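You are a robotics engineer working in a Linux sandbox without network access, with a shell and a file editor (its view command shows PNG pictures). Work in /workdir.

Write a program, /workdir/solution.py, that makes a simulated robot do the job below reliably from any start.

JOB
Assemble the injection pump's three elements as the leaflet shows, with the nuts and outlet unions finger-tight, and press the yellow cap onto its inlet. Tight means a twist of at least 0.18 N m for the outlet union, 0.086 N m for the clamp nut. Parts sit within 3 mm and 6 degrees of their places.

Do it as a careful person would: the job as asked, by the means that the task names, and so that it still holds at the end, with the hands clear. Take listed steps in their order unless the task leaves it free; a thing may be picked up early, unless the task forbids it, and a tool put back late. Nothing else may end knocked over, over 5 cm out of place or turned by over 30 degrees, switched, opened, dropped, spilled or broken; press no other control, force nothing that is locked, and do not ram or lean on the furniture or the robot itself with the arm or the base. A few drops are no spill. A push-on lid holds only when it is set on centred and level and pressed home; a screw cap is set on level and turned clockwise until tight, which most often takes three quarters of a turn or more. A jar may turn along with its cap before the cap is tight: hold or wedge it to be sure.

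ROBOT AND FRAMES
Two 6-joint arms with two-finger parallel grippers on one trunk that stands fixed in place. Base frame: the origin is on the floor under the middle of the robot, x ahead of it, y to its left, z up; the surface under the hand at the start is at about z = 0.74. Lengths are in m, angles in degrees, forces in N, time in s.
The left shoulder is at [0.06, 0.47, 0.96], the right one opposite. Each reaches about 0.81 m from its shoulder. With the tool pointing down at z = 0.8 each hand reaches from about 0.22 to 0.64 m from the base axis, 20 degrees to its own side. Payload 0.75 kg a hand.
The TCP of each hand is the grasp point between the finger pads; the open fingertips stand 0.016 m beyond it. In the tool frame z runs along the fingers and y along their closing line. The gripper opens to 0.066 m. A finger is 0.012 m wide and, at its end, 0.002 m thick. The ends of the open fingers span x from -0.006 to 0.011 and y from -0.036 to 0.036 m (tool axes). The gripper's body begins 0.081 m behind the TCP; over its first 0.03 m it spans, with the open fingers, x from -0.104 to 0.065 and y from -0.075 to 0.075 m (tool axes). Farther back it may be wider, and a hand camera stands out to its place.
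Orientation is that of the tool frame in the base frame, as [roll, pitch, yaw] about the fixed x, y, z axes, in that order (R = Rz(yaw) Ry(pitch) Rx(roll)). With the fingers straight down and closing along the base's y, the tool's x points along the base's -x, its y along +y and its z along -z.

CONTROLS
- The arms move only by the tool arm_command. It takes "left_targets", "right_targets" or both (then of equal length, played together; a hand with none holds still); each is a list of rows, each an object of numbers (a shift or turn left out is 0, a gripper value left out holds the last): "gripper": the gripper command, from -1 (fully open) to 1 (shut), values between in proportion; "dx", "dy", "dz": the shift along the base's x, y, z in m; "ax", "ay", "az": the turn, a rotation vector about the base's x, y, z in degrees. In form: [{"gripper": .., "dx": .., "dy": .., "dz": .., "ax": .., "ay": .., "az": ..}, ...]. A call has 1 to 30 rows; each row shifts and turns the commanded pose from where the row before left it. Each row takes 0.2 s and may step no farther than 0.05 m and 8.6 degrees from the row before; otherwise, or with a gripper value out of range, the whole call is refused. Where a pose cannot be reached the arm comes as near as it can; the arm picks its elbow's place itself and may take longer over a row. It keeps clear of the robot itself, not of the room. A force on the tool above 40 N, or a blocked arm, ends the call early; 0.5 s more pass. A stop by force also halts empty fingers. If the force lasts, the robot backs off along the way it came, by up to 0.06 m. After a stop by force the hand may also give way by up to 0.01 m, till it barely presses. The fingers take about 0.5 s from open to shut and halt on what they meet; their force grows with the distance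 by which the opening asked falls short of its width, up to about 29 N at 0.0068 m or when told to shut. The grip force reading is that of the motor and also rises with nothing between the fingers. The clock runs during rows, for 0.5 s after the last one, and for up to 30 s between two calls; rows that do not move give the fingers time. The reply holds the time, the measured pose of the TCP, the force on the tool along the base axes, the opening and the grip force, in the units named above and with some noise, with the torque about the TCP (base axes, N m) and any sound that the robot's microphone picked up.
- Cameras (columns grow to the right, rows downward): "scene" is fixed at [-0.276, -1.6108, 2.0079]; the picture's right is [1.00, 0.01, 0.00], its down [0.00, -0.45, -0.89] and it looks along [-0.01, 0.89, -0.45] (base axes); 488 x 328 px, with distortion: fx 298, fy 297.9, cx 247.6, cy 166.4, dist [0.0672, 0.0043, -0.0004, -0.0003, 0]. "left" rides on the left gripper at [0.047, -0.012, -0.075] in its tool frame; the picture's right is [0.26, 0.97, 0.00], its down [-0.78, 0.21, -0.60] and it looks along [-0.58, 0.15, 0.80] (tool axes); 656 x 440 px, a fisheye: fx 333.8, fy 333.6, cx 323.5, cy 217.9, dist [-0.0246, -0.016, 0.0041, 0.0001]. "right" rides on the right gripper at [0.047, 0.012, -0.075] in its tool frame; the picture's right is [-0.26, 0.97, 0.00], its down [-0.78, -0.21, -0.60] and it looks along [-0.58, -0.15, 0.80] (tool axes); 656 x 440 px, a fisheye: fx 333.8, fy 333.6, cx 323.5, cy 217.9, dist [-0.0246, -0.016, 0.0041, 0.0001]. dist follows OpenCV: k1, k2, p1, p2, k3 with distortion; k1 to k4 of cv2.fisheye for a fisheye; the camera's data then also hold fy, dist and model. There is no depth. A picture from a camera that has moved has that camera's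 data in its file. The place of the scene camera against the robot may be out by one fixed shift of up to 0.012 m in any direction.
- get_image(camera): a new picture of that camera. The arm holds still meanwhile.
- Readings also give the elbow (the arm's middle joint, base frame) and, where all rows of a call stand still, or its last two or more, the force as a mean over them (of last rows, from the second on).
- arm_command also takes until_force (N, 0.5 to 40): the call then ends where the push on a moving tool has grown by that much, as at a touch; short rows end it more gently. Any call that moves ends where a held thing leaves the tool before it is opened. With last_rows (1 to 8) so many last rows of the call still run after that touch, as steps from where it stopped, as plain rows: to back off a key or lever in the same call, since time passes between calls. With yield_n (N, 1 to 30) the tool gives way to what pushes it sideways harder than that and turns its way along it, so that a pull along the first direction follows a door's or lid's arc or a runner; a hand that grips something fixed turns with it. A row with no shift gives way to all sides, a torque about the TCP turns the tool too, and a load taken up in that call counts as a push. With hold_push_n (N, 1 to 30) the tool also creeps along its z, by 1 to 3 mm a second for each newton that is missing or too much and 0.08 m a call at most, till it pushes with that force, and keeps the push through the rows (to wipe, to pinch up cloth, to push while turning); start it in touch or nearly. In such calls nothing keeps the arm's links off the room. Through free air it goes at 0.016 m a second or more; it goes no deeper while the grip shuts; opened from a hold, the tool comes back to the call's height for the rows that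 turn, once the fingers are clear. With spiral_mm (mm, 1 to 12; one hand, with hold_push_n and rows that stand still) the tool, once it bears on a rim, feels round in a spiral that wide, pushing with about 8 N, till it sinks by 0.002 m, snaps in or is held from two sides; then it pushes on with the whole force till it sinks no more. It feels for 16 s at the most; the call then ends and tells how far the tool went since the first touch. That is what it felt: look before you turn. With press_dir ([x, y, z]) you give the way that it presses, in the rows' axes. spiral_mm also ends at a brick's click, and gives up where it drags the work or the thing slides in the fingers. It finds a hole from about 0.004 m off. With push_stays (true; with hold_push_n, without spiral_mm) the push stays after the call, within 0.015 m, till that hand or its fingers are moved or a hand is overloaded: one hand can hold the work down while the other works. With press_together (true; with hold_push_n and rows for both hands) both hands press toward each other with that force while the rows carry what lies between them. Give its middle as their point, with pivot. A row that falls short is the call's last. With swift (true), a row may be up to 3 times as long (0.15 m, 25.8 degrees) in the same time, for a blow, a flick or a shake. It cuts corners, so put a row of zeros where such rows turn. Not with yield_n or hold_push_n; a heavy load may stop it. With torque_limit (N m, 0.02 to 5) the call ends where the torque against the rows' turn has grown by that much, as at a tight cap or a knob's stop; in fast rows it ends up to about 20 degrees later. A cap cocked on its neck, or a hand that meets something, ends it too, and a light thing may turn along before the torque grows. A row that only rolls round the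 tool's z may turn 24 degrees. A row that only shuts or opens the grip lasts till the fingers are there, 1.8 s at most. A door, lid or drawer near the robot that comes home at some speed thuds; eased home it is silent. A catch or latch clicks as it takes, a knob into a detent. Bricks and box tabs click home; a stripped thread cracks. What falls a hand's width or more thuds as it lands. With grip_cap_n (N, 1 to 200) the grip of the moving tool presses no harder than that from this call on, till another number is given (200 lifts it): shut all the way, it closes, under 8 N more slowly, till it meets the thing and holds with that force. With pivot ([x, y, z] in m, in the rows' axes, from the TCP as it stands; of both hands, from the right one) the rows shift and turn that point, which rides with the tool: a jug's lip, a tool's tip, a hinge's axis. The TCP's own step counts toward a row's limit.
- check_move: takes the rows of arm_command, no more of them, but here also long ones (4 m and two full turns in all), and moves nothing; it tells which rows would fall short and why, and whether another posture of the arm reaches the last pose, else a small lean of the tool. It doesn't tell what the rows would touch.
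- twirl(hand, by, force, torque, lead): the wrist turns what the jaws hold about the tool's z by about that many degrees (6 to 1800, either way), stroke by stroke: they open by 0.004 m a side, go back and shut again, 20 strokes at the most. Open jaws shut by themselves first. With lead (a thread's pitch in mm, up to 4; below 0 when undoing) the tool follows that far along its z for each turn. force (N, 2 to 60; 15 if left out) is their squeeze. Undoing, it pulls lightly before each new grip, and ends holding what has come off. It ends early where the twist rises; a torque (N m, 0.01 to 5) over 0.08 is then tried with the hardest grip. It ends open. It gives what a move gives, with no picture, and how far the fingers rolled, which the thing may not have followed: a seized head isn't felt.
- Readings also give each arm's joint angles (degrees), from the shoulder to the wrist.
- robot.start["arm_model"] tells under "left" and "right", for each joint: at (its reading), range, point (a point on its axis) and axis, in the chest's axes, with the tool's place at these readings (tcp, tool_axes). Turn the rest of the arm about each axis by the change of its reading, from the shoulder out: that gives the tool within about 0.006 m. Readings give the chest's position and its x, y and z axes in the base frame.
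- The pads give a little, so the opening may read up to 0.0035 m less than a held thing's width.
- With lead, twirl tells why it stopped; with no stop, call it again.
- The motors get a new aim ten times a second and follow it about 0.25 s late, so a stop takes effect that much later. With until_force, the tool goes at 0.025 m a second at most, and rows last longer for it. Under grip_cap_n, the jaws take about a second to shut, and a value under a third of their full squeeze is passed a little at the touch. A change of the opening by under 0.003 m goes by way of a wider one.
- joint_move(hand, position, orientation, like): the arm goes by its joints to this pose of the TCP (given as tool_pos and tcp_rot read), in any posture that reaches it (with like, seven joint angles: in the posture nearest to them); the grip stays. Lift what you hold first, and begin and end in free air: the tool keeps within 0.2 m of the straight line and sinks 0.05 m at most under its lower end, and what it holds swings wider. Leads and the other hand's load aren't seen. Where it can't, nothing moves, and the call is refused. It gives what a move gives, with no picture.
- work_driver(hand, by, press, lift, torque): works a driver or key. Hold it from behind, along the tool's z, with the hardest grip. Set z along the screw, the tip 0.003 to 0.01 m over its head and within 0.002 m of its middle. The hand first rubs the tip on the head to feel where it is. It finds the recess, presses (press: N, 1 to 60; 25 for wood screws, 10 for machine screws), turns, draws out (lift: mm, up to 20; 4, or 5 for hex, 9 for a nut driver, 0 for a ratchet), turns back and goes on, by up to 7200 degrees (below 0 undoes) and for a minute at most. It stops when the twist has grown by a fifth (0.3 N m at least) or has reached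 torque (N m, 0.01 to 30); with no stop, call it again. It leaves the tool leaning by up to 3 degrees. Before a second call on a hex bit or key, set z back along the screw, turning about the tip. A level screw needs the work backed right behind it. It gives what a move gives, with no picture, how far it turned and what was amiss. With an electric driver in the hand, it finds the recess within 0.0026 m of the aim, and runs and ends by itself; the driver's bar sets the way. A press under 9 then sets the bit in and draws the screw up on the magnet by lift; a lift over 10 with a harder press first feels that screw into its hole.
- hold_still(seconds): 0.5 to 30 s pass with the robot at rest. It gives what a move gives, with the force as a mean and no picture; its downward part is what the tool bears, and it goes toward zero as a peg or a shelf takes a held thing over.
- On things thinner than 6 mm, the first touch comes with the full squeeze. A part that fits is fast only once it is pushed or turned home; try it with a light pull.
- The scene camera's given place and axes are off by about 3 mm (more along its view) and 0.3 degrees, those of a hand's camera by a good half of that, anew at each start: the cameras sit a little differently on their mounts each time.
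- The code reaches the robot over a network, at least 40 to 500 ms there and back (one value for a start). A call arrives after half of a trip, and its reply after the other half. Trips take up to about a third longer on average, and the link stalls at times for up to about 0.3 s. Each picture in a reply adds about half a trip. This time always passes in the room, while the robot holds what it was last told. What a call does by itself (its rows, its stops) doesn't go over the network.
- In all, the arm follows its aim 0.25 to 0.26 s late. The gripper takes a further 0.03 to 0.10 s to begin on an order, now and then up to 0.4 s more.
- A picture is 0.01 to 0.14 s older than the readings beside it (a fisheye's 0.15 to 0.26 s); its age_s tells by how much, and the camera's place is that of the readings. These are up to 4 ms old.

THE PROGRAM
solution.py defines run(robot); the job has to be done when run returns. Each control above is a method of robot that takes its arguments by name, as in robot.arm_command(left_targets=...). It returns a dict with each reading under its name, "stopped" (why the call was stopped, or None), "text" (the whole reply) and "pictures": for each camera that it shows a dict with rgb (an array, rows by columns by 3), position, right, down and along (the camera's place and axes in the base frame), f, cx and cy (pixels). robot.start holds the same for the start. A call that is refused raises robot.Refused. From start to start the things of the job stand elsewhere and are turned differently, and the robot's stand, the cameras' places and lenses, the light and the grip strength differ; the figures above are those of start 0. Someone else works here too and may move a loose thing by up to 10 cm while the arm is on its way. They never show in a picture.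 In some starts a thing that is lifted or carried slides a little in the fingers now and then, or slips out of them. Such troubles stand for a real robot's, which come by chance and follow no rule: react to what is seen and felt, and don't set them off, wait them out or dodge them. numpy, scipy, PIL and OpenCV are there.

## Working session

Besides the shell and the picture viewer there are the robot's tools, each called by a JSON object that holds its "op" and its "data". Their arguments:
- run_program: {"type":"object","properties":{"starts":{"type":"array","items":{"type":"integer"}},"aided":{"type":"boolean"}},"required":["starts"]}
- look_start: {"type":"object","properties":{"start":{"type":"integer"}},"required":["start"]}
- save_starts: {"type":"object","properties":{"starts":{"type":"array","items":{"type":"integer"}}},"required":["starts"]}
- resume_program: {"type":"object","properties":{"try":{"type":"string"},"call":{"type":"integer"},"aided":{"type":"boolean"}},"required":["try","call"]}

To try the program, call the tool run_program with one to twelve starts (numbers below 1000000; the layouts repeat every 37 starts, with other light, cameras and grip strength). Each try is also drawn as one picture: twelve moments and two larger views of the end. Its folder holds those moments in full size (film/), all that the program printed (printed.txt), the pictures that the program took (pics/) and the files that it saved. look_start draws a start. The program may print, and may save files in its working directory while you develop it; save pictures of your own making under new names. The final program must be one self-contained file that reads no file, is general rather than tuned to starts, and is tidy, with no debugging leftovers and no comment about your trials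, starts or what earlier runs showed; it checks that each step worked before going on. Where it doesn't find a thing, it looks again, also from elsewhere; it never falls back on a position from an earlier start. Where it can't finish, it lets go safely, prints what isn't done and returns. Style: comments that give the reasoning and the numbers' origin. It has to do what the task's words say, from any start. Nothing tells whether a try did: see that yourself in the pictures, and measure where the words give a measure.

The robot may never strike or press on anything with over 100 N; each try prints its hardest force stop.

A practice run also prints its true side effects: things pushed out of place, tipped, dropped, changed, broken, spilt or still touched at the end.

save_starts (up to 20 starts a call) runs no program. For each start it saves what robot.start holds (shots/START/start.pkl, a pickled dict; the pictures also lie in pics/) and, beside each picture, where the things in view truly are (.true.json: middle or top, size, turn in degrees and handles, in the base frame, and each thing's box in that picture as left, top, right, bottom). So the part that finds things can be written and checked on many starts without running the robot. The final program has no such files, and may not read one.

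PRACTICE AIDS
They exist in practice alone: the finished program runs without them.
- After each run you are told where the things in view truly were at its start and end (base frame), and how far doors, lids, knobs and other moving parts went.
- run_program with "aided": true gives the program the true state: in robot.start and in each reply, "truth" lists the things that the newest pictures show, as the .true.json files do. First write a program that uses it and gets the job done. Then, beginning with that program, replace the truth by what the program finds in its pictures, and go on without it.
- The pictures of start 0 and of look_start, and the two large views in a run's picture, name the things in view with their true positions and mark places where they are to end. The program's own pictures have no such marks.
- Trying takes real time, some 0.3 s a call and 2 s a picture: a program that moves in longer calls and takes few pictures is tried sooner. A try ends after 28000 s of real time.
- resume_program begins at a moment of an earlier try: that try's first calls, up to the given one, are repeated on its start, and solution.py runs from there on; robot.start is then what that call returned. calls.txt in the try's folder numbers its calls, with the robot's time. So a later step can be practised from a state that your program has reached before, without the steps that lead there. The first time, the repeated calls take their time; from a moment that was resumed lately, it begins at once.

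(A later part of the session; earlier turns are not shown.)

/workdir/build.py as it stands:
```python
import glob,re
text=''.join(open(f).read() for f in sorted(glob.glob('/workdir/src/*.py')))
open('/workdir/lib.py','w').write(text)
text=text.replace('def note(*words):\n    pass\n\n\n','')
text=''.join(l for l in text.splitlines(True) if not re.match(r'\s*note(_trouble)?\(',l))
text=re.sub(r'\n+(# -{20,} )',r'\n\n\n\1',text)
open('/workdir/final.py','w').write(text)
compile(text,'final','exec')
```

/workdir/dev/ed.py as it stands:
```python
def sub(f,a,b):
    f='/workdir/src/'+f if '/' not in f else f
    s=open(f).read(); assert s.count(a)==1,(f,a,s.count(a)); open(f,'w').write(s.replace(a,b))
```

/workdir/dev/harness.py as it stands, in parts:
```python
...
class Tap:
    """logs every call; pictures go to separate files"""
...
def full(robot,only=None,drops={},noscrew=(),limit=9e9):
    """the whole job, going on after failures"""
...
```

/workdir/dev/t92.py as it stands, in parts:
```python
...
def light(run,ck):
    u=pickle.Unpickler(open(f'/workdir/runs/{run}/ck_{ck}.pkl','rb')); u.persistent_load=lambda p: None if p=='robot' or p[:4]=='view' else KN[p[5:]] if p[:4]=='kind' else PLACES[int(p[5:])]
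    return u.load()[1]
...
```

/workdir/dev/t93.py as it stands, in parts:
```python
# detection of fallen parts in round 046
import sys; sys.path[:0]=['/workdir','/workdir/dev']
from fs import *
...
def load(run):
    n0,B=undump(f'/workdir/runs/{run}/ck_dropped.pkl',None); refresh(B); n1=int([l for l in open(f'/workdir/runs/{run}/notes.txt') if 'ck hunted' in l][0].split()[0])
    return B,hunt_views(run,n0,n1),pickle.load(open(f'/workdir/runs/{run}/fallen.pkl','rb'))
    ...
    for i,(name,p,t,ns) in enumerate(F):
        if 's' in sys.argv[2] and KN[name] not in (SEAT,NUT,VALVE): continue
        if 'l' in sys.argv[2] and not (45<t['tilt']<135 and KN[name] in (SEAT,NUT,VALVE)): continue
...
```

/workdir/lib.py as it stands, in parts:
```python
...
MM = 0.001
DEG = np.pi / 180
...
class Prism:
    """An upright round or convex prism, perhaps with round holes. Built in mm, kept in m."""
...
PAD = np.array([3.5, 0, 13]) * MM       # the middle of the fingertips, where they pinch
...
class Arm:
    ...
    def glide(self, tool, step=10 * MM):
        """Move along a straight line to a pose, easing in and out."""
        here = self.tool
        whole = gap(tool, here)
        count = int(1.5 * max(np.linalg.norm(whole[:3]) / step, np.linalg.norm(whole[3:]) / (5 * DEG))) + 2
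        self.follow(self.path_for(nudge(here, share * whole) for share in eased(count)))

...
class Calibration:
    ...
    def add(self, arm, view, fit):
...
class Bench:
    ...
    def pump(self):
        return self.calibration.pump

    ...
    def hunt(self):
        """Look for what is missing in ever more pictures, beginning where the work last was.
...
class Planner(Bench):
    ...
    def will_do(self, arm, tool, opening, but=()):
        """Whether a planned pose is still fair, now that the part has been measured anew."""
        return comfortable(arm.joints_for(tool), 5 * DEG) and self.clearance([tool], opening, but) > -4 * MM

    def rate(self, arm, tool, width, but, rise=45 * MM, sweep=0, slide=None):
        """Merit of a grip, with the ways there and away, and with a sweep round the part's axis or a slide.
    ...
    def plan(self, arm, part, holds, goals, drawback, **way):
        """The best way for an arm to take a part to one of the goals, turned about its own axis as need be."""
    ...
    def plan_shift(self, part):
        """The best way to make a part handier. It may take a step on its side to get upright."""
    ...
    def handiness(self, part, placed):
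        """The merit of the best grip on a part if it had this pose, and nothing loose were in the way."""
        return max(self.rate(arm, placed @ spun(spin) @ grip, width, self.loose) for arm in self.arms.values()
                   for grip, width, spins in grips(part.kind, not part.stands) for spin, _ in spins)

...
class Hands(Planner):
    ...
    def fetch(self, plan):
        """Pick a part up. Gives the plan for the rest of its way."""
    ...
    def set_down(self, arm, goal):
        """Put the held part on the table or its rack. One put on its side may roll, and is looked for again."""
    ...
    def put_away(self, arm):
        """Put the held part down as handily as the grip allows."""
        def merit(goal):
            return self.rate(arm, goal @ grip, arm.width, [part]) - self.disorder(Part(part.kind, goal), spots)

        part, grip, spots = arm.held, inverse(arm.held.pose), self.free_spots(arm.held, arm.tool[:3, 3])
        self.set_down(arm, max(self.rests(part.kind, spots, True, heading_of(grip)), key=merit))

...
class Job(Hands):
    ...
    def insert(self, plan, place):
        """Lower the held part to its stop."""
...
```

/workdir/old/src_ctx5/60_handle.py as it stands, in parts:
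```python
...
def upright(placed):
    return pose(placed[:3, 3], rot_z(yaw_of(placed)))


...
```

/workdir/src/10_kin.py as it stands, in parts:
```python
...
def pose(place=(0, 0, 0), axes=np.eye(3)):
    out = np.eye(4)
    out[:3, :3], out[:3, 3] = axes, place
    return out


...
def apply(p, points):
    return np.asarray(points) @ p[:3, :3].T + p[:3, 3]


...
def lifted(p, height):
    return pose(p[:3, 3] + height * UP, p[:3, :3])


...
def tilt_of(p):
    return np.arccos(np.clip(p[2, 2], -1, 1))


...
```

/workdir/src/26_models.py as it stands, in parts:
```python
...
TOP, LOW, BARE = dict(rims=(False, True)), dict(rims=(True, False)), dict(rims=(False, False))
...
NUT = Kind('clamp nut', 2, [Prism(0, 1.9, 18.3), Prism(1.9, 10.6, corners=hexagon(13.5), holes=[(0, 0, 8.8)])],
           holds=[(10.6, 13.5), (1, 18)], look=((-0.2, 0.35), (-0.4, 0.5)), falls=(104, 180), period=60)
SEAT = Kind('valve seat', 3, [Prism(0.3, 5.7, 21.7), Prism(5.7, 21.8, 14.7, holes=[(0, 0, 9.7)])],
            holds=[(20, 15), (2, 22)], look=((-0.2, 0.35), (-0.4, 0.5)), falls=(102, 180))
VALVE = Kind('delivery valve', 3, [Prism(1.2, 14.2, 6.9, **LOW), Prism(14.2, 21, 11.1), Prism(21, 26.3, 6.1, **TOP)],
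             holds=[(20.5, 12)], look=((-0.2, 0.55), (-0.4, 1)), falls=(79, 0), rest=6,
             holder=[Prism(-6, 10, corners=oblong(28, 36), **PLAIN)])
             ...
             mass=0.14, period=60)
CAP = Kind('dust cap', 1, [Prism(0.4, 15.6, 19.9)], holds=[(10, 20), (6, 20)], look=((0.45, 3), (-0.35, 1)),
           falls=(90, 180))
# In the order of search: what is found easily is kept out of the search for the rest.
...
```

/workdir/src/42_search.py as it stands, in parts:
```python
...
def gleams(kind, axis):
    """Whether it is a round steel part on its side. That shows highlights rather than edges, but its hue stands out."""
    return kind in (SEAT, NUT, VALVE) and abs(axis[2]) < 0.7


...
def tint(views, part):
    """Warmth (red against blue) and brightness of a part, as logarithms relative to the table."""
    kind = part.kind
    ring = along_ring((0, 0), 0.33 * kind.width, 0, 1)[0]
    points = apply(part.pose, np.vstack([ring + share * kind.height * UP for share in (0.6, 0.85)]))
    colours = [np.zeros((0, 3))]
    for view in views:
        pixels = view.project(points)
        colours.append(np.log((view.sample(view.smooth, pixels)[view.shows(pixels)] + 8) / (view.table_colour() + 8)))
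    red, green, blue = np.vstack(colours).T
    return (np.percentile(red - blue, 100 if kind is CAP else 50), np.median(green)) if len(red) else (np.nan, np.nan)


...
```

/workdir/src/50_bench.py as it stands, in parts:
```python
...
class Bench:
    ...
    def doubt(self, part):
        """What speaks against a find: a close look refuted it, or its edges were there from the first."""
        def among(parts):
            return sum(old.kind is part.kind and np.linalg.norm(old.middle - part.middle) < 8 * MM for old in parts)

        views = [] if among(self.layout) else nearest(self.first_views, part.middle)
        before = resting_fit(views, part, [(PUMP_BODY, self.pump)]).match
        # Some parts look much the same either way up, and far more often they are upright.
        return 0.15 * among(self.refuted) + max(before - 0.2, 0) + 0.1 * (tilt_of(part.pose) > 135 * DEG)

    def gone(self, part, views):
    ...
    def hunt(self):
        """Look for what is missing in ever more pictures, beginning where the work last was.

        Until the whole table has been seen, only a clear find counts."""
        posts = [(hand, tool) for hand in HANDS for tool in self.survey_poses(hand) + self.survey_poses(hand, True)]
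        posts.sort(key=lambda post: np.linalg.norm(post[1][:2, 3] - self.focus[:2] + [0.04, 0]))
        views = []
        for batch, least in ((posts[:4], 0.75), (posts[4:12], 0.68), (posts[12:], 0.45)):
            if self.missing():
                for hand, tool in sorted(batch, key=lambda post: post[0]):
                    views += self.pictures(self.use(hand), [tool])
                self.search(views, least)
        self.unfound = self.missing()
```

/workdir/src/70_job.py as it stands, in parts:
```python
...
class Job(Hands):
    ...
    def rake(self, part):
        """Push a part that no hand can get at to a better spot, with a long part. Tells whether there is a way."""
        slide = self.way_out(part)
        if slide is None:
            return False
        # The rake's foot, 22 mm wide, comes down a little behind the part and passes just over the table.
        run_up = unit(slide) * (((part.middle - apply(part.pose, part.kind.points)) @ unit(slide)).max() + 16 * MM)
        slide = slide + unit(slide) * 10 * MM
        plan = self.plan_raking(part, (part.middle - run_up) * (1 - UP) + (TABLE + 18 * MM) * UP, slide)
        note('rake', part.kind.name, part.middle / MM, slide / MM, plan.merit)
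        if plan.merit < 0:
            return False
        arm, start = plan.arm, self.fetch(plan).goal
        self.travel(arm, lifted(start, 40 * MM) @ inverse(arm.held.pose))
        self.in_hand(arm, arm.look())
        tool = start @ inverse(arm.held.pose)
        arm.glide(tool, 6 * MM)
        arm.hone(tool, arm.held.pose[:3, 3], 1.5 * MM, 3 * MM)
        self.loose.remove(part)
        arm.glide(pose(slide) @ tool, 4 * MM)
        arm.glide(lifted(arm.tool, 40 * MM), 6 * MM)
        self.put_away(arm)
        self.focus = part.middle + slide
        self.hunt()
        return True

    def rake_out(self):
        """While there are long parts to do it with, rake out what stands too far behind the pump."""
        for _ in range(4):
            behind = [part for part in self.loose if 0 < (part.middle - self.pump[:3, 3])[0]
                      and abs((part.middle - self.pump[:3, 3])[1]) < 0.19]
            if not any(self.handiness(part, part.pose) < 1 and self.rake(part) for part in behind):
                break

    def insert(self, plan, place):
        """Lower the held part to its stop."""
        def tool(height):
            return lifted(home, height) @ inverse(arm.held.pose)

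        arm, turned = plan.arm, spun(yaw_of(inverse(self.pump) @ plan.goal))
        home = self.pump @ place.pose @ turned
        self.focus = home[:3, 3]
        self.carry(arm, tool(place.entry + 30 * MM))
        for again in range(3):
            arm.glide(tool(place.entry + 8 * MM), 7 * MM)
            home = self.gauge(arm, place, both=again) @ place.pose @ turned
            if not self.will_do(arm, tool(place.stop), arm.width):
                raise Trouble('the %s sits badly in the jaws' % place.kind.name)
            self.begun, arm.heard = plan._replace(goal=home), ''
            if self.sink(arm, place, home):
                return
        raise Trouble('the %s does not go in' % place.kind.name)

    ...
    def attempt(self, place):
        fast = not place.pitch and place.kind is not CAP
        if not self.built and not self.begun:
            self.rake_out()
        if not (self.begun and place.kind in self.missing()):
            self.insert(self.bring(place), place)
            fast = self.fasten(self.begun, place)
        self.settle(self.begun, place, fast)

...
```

```bash
cd /workdir && cat > /tmp/e8.py <<'EOF'
import sys; sys.path.insert(0,'/workdir/dev')
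from ed import sub
sub('50_bench.py','''        # Some parts look much the same either way up, and far more often they are upright.
        return 0.15 * among(self.refuted) + max(before - 0.2, 0) + 0.1 * (tilt_of(part.pose) > 135 * DEG)
''','''        # Stubby parts look much the same any way up, above all in silhouette, and far more often they are upright.
        unusual = (0.1 * (tilt_of(part.pose) > 135 * DEG)
                   + {SEAT: 0.12, NUT: 0.35}.get(part.kind, 0) * gleams(part.kind, part.pose[:3, 2]))
        return 0.15 * among(self.refuted) + max(before - 0.2, 0) + unusual
''')
sub('50_bench.py',"(posts[:4], 0.75), (posts[4:12], 0.68), (posts[12:], 0.45)","(posts[:4], 0.68), (posts[4:12], 0.58), (posts[12:], 0.42)")
sub('26_models.py',"""[Prism(0.3, 5.7, 21.7), Prism(5.7, 21.8, 14.7, holes=[(0, 0, 9.7)])],""","""[Prism(0.3, 1, 21.7, holes=[(0, 0, 7.2)], **LOW), Prism(1, 5.7, 21.7, **TOP),
                              Prism(5.7, 21.8, 14.7, holes=[(0, 0, 9.7)])],""")
sub('26_models.py',"""[Prism(0.4, 15.6, 19.9)], holds=[(10, 20), (6, 20)], look=((0.45, 3), (-0.35, 1)),
           falls=(90, 180))""","""[Prism(0.4, 1, 19.9, holes=[(0, 0, 14.4)], **LOW), Prism(1, 15.6, 19.9, **TOP)],
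           holds=[(10, 20), (6, 20)], look=((0.45, 3), (0.05, 1)), falls=(90, 180))""")
sub('42_search.py',"""    return (np.percentile(red - blue, 100 if kind is CAP else 50), np.median(green)) if len(red) else (np.nan, np.nan)
""","""    if not len(red):
        return np.nan, np.nan
    if kind is CAP:     # glare bleaches most of its top, and its inside is dark
        return (red - blue).max(), np.median(green) if part.stands else green.max()
    return np.median(red - blue), np.median(green)
""")
sub('/workdir/dev/t93.py',"not in (SEAT,NUT,VALVE): continue","not in (SEAT,NUT,CAP): continue")
EOF
python3 /tmp/e8.py && python3 build.py && cd dev && (time OMP_NUM_THREADS=1 python3 t93.py 0 cs > /tmp/o0 2>&1 & OMP_NUM_THREADS=1 python3 t93.py 1 cs > /tmp/o1 2>&1; wait; sort /tmp/o0 /tmp/o1 | cut -c1-63 | paste - -)
```

```text
e seat 57 4 t102 #0 0.63/0.41           #0 0.73/0.15 w0.38@178 	e seat 58 3 t180 #0 0.89/0.37           #0 0.89/0.20           
e seat 58 5 t  0 #0 0.96/0.37 w0.88@177 #0 1.03/0.20 w0.57@177 	e seat 59 7 t101 #0 0.68/0.41           #0 0.80/0.36           
e seat 60 5 t102 #0 1.03/0.40           #0 0.95/0.00           	e seat 60 6 t180 #0 0.70/0.40           #0 0.70/0.00           
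e seat 61 5 t  0 -------/0.43           #0 0.94/0.34 w0.81@102 	e seat 62 3 t  0 #0 0.92/0.41 w0.71@179 #0 0.98/0.28 w0.63@179 
e seat 62 6 t  0 #0 1.00/0.41 w0.72@100 #0 1.05/0.28 w0.52@101 	e seat 63 6 t  0 #0 1.01/0.36 w0.63@102 #0 0.90/0.13 w0.61@177 
e seat 65 6 t102 #0 0.80/0.39           #0 1.00/0.00           	mp nut 57 0 t  0 #0 0.72/0.17 w0.55@104 #0 0.72/-0.04 w0.66@179
mp nut 57 1 t180 #0 0.87/0.17 w0.62@  0 #0 0.79/-0.04          	mp nut 58 0 t  0 #0 0.69/0.19 w0.51@176 #0 0.76/0.14 w0.61@177 
mp nut 59 0 t  0 #0 0.91/0.31 w0.64@178 #0 1.05/0.07 w0.78@176 	mp nut 59 3 t180 #0 1.05/0.31 w0.70@  0 #0 1.08/0.07 w0.68@  0 
mp nut 60 1 t  0 #0 0.60/0.24 w0.56@104 #0 0.74/0.00 w0.56@177 	mp nut 61 0 t  0 #0 0.74/0.22 w0.53@104 #0 0.71/0.05 w0.52@104 
mp nut 61 1 t 95 #0 0.63/0.22 w0.49@  0 #0 0.71/0.05           	mp nut 62 0 t180 #0 0.72/0.20 w0.57@104 #0 1.07/0.05 w0.70@  0 
mp nut 63 0 t  0 #0 0.74/0.19 w0.63@104 #0 0.89/0.02 w0.69@179 	mp nut 63 1 t  0 #0 0.63/0.19 w0.56@104 #0 0.77/0.02 w0.62@178 
mp nut 65 0 t  0 #0 0.89/0.27 w0.64@105 #0 0.98/0.08 w0.78@177 	mp nut 65 1 t106 #0 0.57/0.27 w0.53@  0 #0 0.59/0.08 w0.52@  0 
st cap 57 6 t 90 #0 0.87/0.49 w0.69@  0 #0 0.99/0.44 w0.81@  0 	st cap 59 5 t  0 #0 1.12/0.47 w0.77@178 #0 1.06/0.48 w0.74@178 
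st cap 61 7 t  0 #0 1.25/0.49 w0.87@178 #0 1.25/0.49 w0.90@178 	st cap 63 7 t  0 #0 1.11/0.47 w0.77@178 #0 1.15/0.40 w0.81@178 
st cap 65 7 t180 #0 1.08/0.49 w1.00@  0 #0 1.11/0.43 w1.00@  0 	
real	2m5.929s
user	2m4.278s
sys	0m0.452s
```

```bash
cd /workdir && cat dev/t92.py; cat src/30_arm.py
```

```text
# planner coverage for fallen parts
import sys; sys.path[:0]=['/workdir','/workdir/dev']
from fs import *
def light(run,ck):
    u=pickle.Unpickler(open(f'/workdir/runs/{run}/ck_{ck}.pkl','rb')); u.persistent_load=lambda p: None if p=='robot' or p[:4]=='view' else KN[p[5:]] if p[:4]=='kind' else PLACES[int(p[5:])]
    return u.load()[1]
IDX={BARREL:(0,1,2),NUT:(4,5),SEAT:(6,7,8),VALVE:(9,10,11),SPRING:(12,13,14),UNION:(15,16,17),CAP:(18,)}
def case(rs,K,spread=0.05,st=1):
    k=rs.choice(IDX[K]); run='045_start%d'%rs.choice([20,21,22,23,25,26,29]); B=light(run,'p%02d'%(k-1) if k else 'survey'); place=PLACES[k]
    part=[p for p in B.loose if p.kind is K][0]; B.loose.remove(part); S=K.stances[st]; home=part.middle
    while 1:
        part.pose=pose(np.r_[home[:2]+rs.randn(2)*spread-[0.02,0.02*np.sign(home[1])],TABLE],rot_z(rs.uniform(0,6.28)))@pose(Part(K,S).middle*(UP-1))@S
        if room(apply(part.pose,K.points),B.bodies(),0.03,0)>0: break
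    r=room(apply(part.pose,K.points),B.bodies(),0.03,0); B.loose.append(part); t=time.time()
    print(K.name[-6:],run[-2:],k,(part.middle[:2]*1000).round(),'top %.0f room %.0f'%(np.degrees(np.arctan2(part.pose[1,2],part.pose[0,2])),r*1000),end=' ')
    for step in range(4):
        pl=B.plan_fitting([part],place); sh=B.detour([part],place,pl) if pl.merit<2 else None
        if not sh: print('FIT %.1f'%pl.merit if pl.arm else 'NONE',end=' '); break
        print('[%s%s %.1f pick %.1f w%.0f ->%.0f]'%(sh.arm.hand[0],'' if sh.part is part else ' other',sh.merit,B.rate(sh.arm,sh.part.pose@sh.grip,sh.width,[sh.part]),sh.width*1000,tilt_of(sh.goal)/DEG),end=' '); sh.part.pose=sh.goal
        if tilt_of(part.pose)<45*DEG: print('UP',end=' '); break
    print('%.0fs'%(time.time()-t),flush=True)
if __name__=='__main__':
    rs=np.random.RandomState(int(sys.argv[2]))
    for name in sys.argv[1].split(','):
        for k in range(int(sys.argv[3])): case(rs,globals()[name],st=int(sys.argv[4]) if len(sys.argv)>4 else 1)
# ---------------------------------------------------------------- one arm and its camera

# The joints are springs with friction: a joint rests up to BAND to either side of its command plus its
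# sag, and creeps toward the middle. Measured with small steps; the load is that of these three masses.
MASSES = (0.8, 0.9, 0.35)       # kg at the elbow, the wrist and the TCP
SAG = np.array([0, 0.156, 0.104, 0, 0.6, 0]) * DEG      # per N m
BAND = np.array([0.13, 0.12, 0.28, 0.11, 0.12, 0.15]) * DEG
BAND_GROWTH = np.array([0, 0.084, 0, 0, 0, 0]) * DEG    # per N m
EMPTY = 3 * MM                  # jaws nearer than this hold nothing


class Arm:
    """One arm: its readings, their calibration, and moves that make up for the joints' friction."""

    def __init__(self, robot, hand):
        self.robot, self.hand = robot, hand
        self.errors = np.zeros(15)      # joint offsets, shift of the shoulder, twist of the gripper
        self.heard = ''                 # sounds since this was last cleared
        self.read(robot.start)
        self.aim = None                 # commanded joint angles, while they are known
        self.read_mount = inverse(forward(hand, self.q)) @ read_camera(robot.start['pictures'][hand])
        self.mount = self.read_mount    # the camera's true place on the gripper
        self.opening = FULL_OPENING     # as commanded
        self.trim = np.zeros(6)         # sag that the model misses in this posture, with this load
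        self.held = None                # the part in the jaws, with its pose in the tool frame
        self.parked = False

    def read(self, reply):
        self.reply = reply
        self.heard += str(reply.get('heard', ''))
        self.q = read_joints(reply, self.hand)
        self.width = reply[self.hand + '_grip_width']

    def tool_at(self, q, errors):
        return pose(errors[6:9]) @ forward(self.hand, q + errors[:6]) @ nudge(np.eye(4), errors[9:])

    @property
    def tool(self):
        return self.tool_at(self.q, self.errors)

    def joints_for(self, tool):
        """The readings at which the tool truly has this pose, or None beyond reach."""
        q = backward(self.hand, pose(-self.errors[6:9]) @ tool @ inverse(nudge(np.eye(4), self.errors[9:])))
        return None if q is None else q - self.errors[:6]

    def statics(self, q):
        """Per joint, the sag and the half width of the friction band in this posture."""
        def energy(angles):
            tool, elbow, wrist = chain(self.hand, angles)
            return 9.81 * (np.dot(MASSES, [elbow[2], wrist[2], tool[2, 3]]) + burden * apply(tool, centre)[2])

        burden, centre = (self.held.kind.mass, self.held.pose[:3, 3]) if self.held else (0, PAD)
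        load = np.array([energy(q) - energy(q + d) for d in np.eye(6) * 1e-5]) / 1e-5
        return SAG * load + self.trim, BAND + BAND_GROWTH * np.abs(load)

    def look(self):
        # A picture is up to 0.26 s older than its readings, so the arm must have come to rest.
        self.rest()
        picture = self.robot.get_image(camera=self.hand)['pictures'][self.hand]
        # The arm may creep on after a move, and the picture's own data are the newest reading.
        self.q = refine_joints(self.hand, self.q, read_camera(picture) @ inverse(self.read_mount))
        view = View(picture, self.tool @ self.mount)
        view.q = self.q
        self.mask_fingers(view)
        return view

    def mask_fingers(self, view):
        view.uncover()
        for hull in finger_hulls(self.width):
            view.cover(apply(inverse(self.mount), hull), 3)

    def measure_mount(self, views):
        """Find the camera's true place from the open fingers, which stay sharp in a blend of pictures."""
        blend = View(dict(views[0].picture, rgb=np.mean([view.rgb for view in views], 0)), self.read_mount)
        fits = [Fit([blend], finger_edges(FULL_OPENING), pose(shift), firm(2.5 * MM, 0.15 * DEG), centre=np.eye(4))
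                for shift in itertools.product((-2.4 * MM, 0, 2.4 * MM), repeat=3)]
        best = max(fits, key=lambda fit: fit.match)
        self.mount = inverse(best.pose) @ self.read_mount
        for view in views:
            view.camera = self.tool_at(view.q, self.errors) @ self.mount
            self.mask_fingers(view)
        return best.match > 0.8

    def order(self, control, **arguments):
        """Make a call. It is trouble if the call is refused or cut short, or if the jaws lose their part."""
        self.aim, self.parked = None, False
        try:
            self.read(control(**arguments))
        except self.robot.Refused as refusal:
            raise Trouble('a move was refused: %s' % refusal)
        # Jaws that slide off a tight nut end the call too, which is no trouble.
        if self.reply['stopped'] and 'left the tool' not in self.reply['stopped']:
            raise Trouble(self.reply['stopped'])
        self.check_hold()

    def check_hold(self):
        if self.held and (self.width < EMPTY or 'left the tool' in str(self.reply['stopped'])):
            raise Trouble('the %s slipped out' % self.held.kind.name)

    def jump(self, aim):
        """Command joint angles outright. Rows only add to the last command, which no reading gives."""
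        tool = forward(self.hand, aim)
        angles = Rotation.from_matrix(tool[:3, :3]).as_euler('xyz', degrees=True)
        self.order(self.robot.joint_move, hand=self.hand, position=list(tool[:3, 3]), orientation=list(angles),
                   like=list(np.insert(aim / DEG, 2, 0.0)))
        self.aim = aim

    def rest(self):
        """Put each command in the middle of its band, so that the arm stays where it is."""
        try:
            self.jump(self.q - self.statics(self.q)[0])
        except Trouble:
            # Against a joint's stop or a thing this can fail. The command is then at the readings, or near.
            self.aim = self.q
            self.check_hold()

    def play(self, aims, openings=None, **options):
        """Command these joint angles, one row each (split where a row would be too long)."""
        if self.aim is None:
            self.rest()
        rows, last, before = [], self.aim, forward(self.hand, self.aim)
        # Shift, turn, and any one joint's step: with a longer one the robot might take another posture.
        longest = np.array([40 * MM, 8.5 * DEG, 12 * DEG]) * [1, *[2.4 if options.get('swift') else 1] * 2]
        for aim, self.opening in zip(aims, openings or [self.opening] * len(aims)):
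            whole = [*np.linalg.norm(gap(forward(self.hand, aim), before).reshape(2, 3), axis=1), np.abs(aim - last).max()]
            for last in np.linspace(last, aim, int((whole / longest).max()) + 2)[1:]:
                after = forward(self.hand, last)
                step = gap(after, before) * np.repeat([1, 1 / DEG], 3)
                rows.append(dict(zip(('dx', 'dy', 'dz', 'ax', 'ay', 'az'), map(float, step)),
                                 gripper=float(np.clip(1 - 2 * self.opening / FULL_OPENING, -1, 1))))
                before = after
        for k in range(0, len(rows), 30):
            self.order(self.robot.arm_command, **{self.hand + '_targets': rows[k:k + 30]}, **options)
        # The robot shortens a command that it cannot reach, and it moves one that presses by itself.
        if not ('hold_push_n' in options or self.reply['stopped'] or any('out of reach' in key for key in self.reply)):
            self.aim = last

    def jaws(self, opening):
        if self.aim is None:
            self.rest()
        self.play([self.aim], [opening])

    def press(self, force):
        self.rest()
        self.play([self.aim] * 8, hold_push_n=force, press_dir=[0, 0, -1])

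    def aims_for(self, path, slack=0.03 * DEG):
        """Commands for a run of joint angles: each joint's command leads it in the way it has to go."""
        aims, reached, way = [], self.q, np.zeros(6)
        for q in path:
            moving = np.abs(q - reached) > slack
            way, reached = np.where(moving, np.sign(q - reached), way), np.where(moving, q, reached)
            sag, band = self.statics(reached)
            aims.append(reached - sag + way * band)
        return aims

    def path_for(self, tools):
        path = [self.joints_for(tool) for tool in tools]
        if any(q is None for q in path):
            raise Trouble('a pose is out of reach')
        return path

    def follow(self, path):
        self.play(self.aims_for(path))

    def glide(self, tool, step=10 * MM):
        """Move along a straight line to a pose, easing in and out."""
        here = self.tool
        whole = gap(tool, here)
        count = int(1.5 * max(np.linalg.norm(whole[:3]) / step, np.linalg.norm(whole[3:]) / (5 * DEG))) + 2
        self.follow(self.path_for(nudge(here, share * whole) for share in eased(count)))

    def steer(self, tool, point, tolerance):
        """Joint angles that bring a point of the tool to a pose nearby, moving as few joints as will do.

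        The wrist's joints move the tool in finer steps than the others, at the price of a slight tilt."""
        here = self.tool @ pose(point)
        slope = np.array([gap(self.tool_at(self.q + d, self.errors) @ pose(point), here)
                          for d in np.eye(6) * 1e-5]).T / 1e-5 / tolerance[:, None]
        miss = gap(tool @ pose(point), here) / tolerance
        for joints in ([3, 4, 5], [0, 3, 4, 5], [1, 3, 4, 5], [2, 3, 4, 5], [0, 1, 3, 4, 5], [0, 2, 3, 4, 5]):
            step = np.zeros(6)
            step[joints] = np.linalg.lstsq(slope[:, joints], miss, rcond=None)[0]
            if np.abs(slope @ step - miss).max() < 0.6 and np.abs(step).max() < 3 * DEG:
                return self.q + step
        return self.path_for([tool])[0]

    def hone(self, tool, point, aside, high, radius=0):
        """Bring a point of the tool, and what lies within a radius of it, to its place.

        Every move scatters by 0.5 mm, and a loaded arm may stick or overshoot by 5 mm, so it may take a few."""
        tolerance = np.r_[aside, aside, high, [min(1 * DEG, aside / (radius + MM))] * 3]
        for again in range(4):
            miss = gap(tool @ pose(point), self.tool @ pose(point))
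            note('hone', miss * U6)
            if again and np.linalg.norm(miss[:3]) > (12 if self.held else 4.5) * MM:
                raise Trouble('the hand has met something')
            if np.linalg.norm([*miss[:2], miss[5] * radius]) < aside and abs(miss[2]) < high:
                return
            before, goal = self.q, self.steer(tool, point, tolerance)
            self.follow([goal])
            # Part of a miss comes back every time, so a part of it is allowed for from now on.
            self.trim = self.trim + 0.4 * (self.q - goal) * (goal != before)
```

```bash
cd /workdir && cat > /tmp/e9.py <<'EOF'
import sys; sys.path.insert(0,'/workdir/dev')
from ed import sub
f='70_job.py'
sub(f,'''        self.loose.remove(part)
        arm.glide(pose(slide) @ tool, 4 * MM)
        arm.glide(lifted(arm.tool, 40 * MM), 6 * MM)
        self.put_away(arm)
        self.focus = part.middle + slide
        self.hunt()
        return True

    def rake_out(self):
        """While there are long parts to do it with, rake out what stands too far behind the pump."""
        for _ in range(4):
            behind = [part for part in self.loose if 0 < (part.middle - self.pump[:3, 3])[0]
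                      and abs((part.middle - self.pump[:3, 3])[1]) < 0.19]
            if not any(self.handiness(part, part.pose) < 1 and self.rake(part) for part in behind):
                break
''','''        part.pose = pose(slide) @ part.pose
        arm.glide(pose(slide) @ tool, 4 * MM)
        arm.glide(lifted(arm.tool, 40 * MM), 6 * MM)
        self.put_away(arm)
        # It may have slid off to the side, so it is looked for.
        self.loose.remove(part)
        self.focus = part.middle
        self.hunt()
        return True

    def bring_forward(self):
        """Get out what stands too far behind the pump, while that is still low and there are parts to rake with."""
        def moved(part):
            shift = self.plan_shift(part)
            if shift.merit > 0:
                self.set_down(shift.arm, self.fetch(shift).goal)
            return shift.merit > 0 or self.rake(part)

        for _ in range(4):
            behind = [part for part in self.loose if 0 < (part.middle - self.pump[:3, 3])[0]
                      and abs((part.middle - self.pump[:3, 3])[1]) < 0.19]
            if not any(self.handiness(part, part.pose) < 1 and moved(part) for part in behind):
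                break
''')
sub(f,"            self.rake_out()","            self.bring_forward()")
sub(f,'''            if not self.will_do(arm, tool(place.stop), arm.width):
''','''            slid = np.linalg.norm(apply(arm.held.pose @ plan.grip, PAD) - PAD)
            if slid > 10 * MM and place.pitch or not self.will_do(arm, tool(place.stop), arm.width):
''')
EOF
python3 /tmp/e9.py && python3 build.py && cat > dev/t97.py <<'EOF'
from t92 import *
L=pickle.load(open('/workdir/dev/layouts.pkl','rb'))
import glob
seen=set()
for d in sorted(glob.glob('/workdir/runs/04[0356]_*'))[::-1]:
    run=os.path.basename(d); st=int(run.split('start')[1])%37
    if st in seen: continue
    seen.add(st)
    try: B=light(run,'survey')
    except Exception as e: print(run,e); continue
    for k,v in Job(Z).__dict__.items(): B.__dict__.setdefault(k,v)
    for part in B.loose:
        o=part.middle-B.pump[:3,3]
        if o[0]>0 and abs(o[1])<0.19:
            h=B.handiness(part,part.pose)
            if h<3:
                sh=B.plan_shift(part); print(run,part.kind.name,(part.middle*1000).round(),'%.1f shift %.1f'%(h,sh.merit),sh.arm and (sh.width,'pick %.1f'%B.rate(sh.arm,part.pose@sh.grip,sh.width,[part]),sh.goal[:3,3]),flush=True)
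print(sorted(seen))
EOF
cd dev; python3 t97.py; cd ..; cat > solution.py <<'EOF'
import sys; sys.path[:0]=['/workdir','/workdir/dev']
from harness import *
def run(robot):
    n=int(os.getcwd().split('start')[-1]); rs=np.random.RandomState(n); Tap.quick=True
    e=n%3
    full(robot,only=[e,6+e,9+e,14-e,18],drops={k:rs.uniform(0.15,0.6) for k in (6+e,9+e,14-e,18)},limit=1300)
EOF
```

```text
045_start31 valve seat [629. 197. 752.] 0.3 shift 2.9 (np.float64(0.015), 'pick 0.2', array([0.38, 0.02, 0.74]))
045_start27 outlet union [ 673. -136.  770.] -18.4 shift 6.1 (np.float64(0.022), 'pick 5.9', array([0.38, 0.02, 0.74]))
043_start52 valve seat [677.  97. 751.] -27.7 shift -inf None
043_start51 valve seat [696. 124. 751.] -20.1 shift -inf None
040_start18 outlet union [ 662. -141.  770.] -14.5 shift 6.9 (np.float64(0.022), 'pick 7.0', array([0.38, 0.02, 0.74]))
[1, 2, 3, 4, 5, 6, 7, 8, 9, 10, 11, 12, 13, 14, 15, 16, 17, 18, 19, 20, 21, 22, 23, 24, 25, 26, 27, 28, 29, 30, 31]
```

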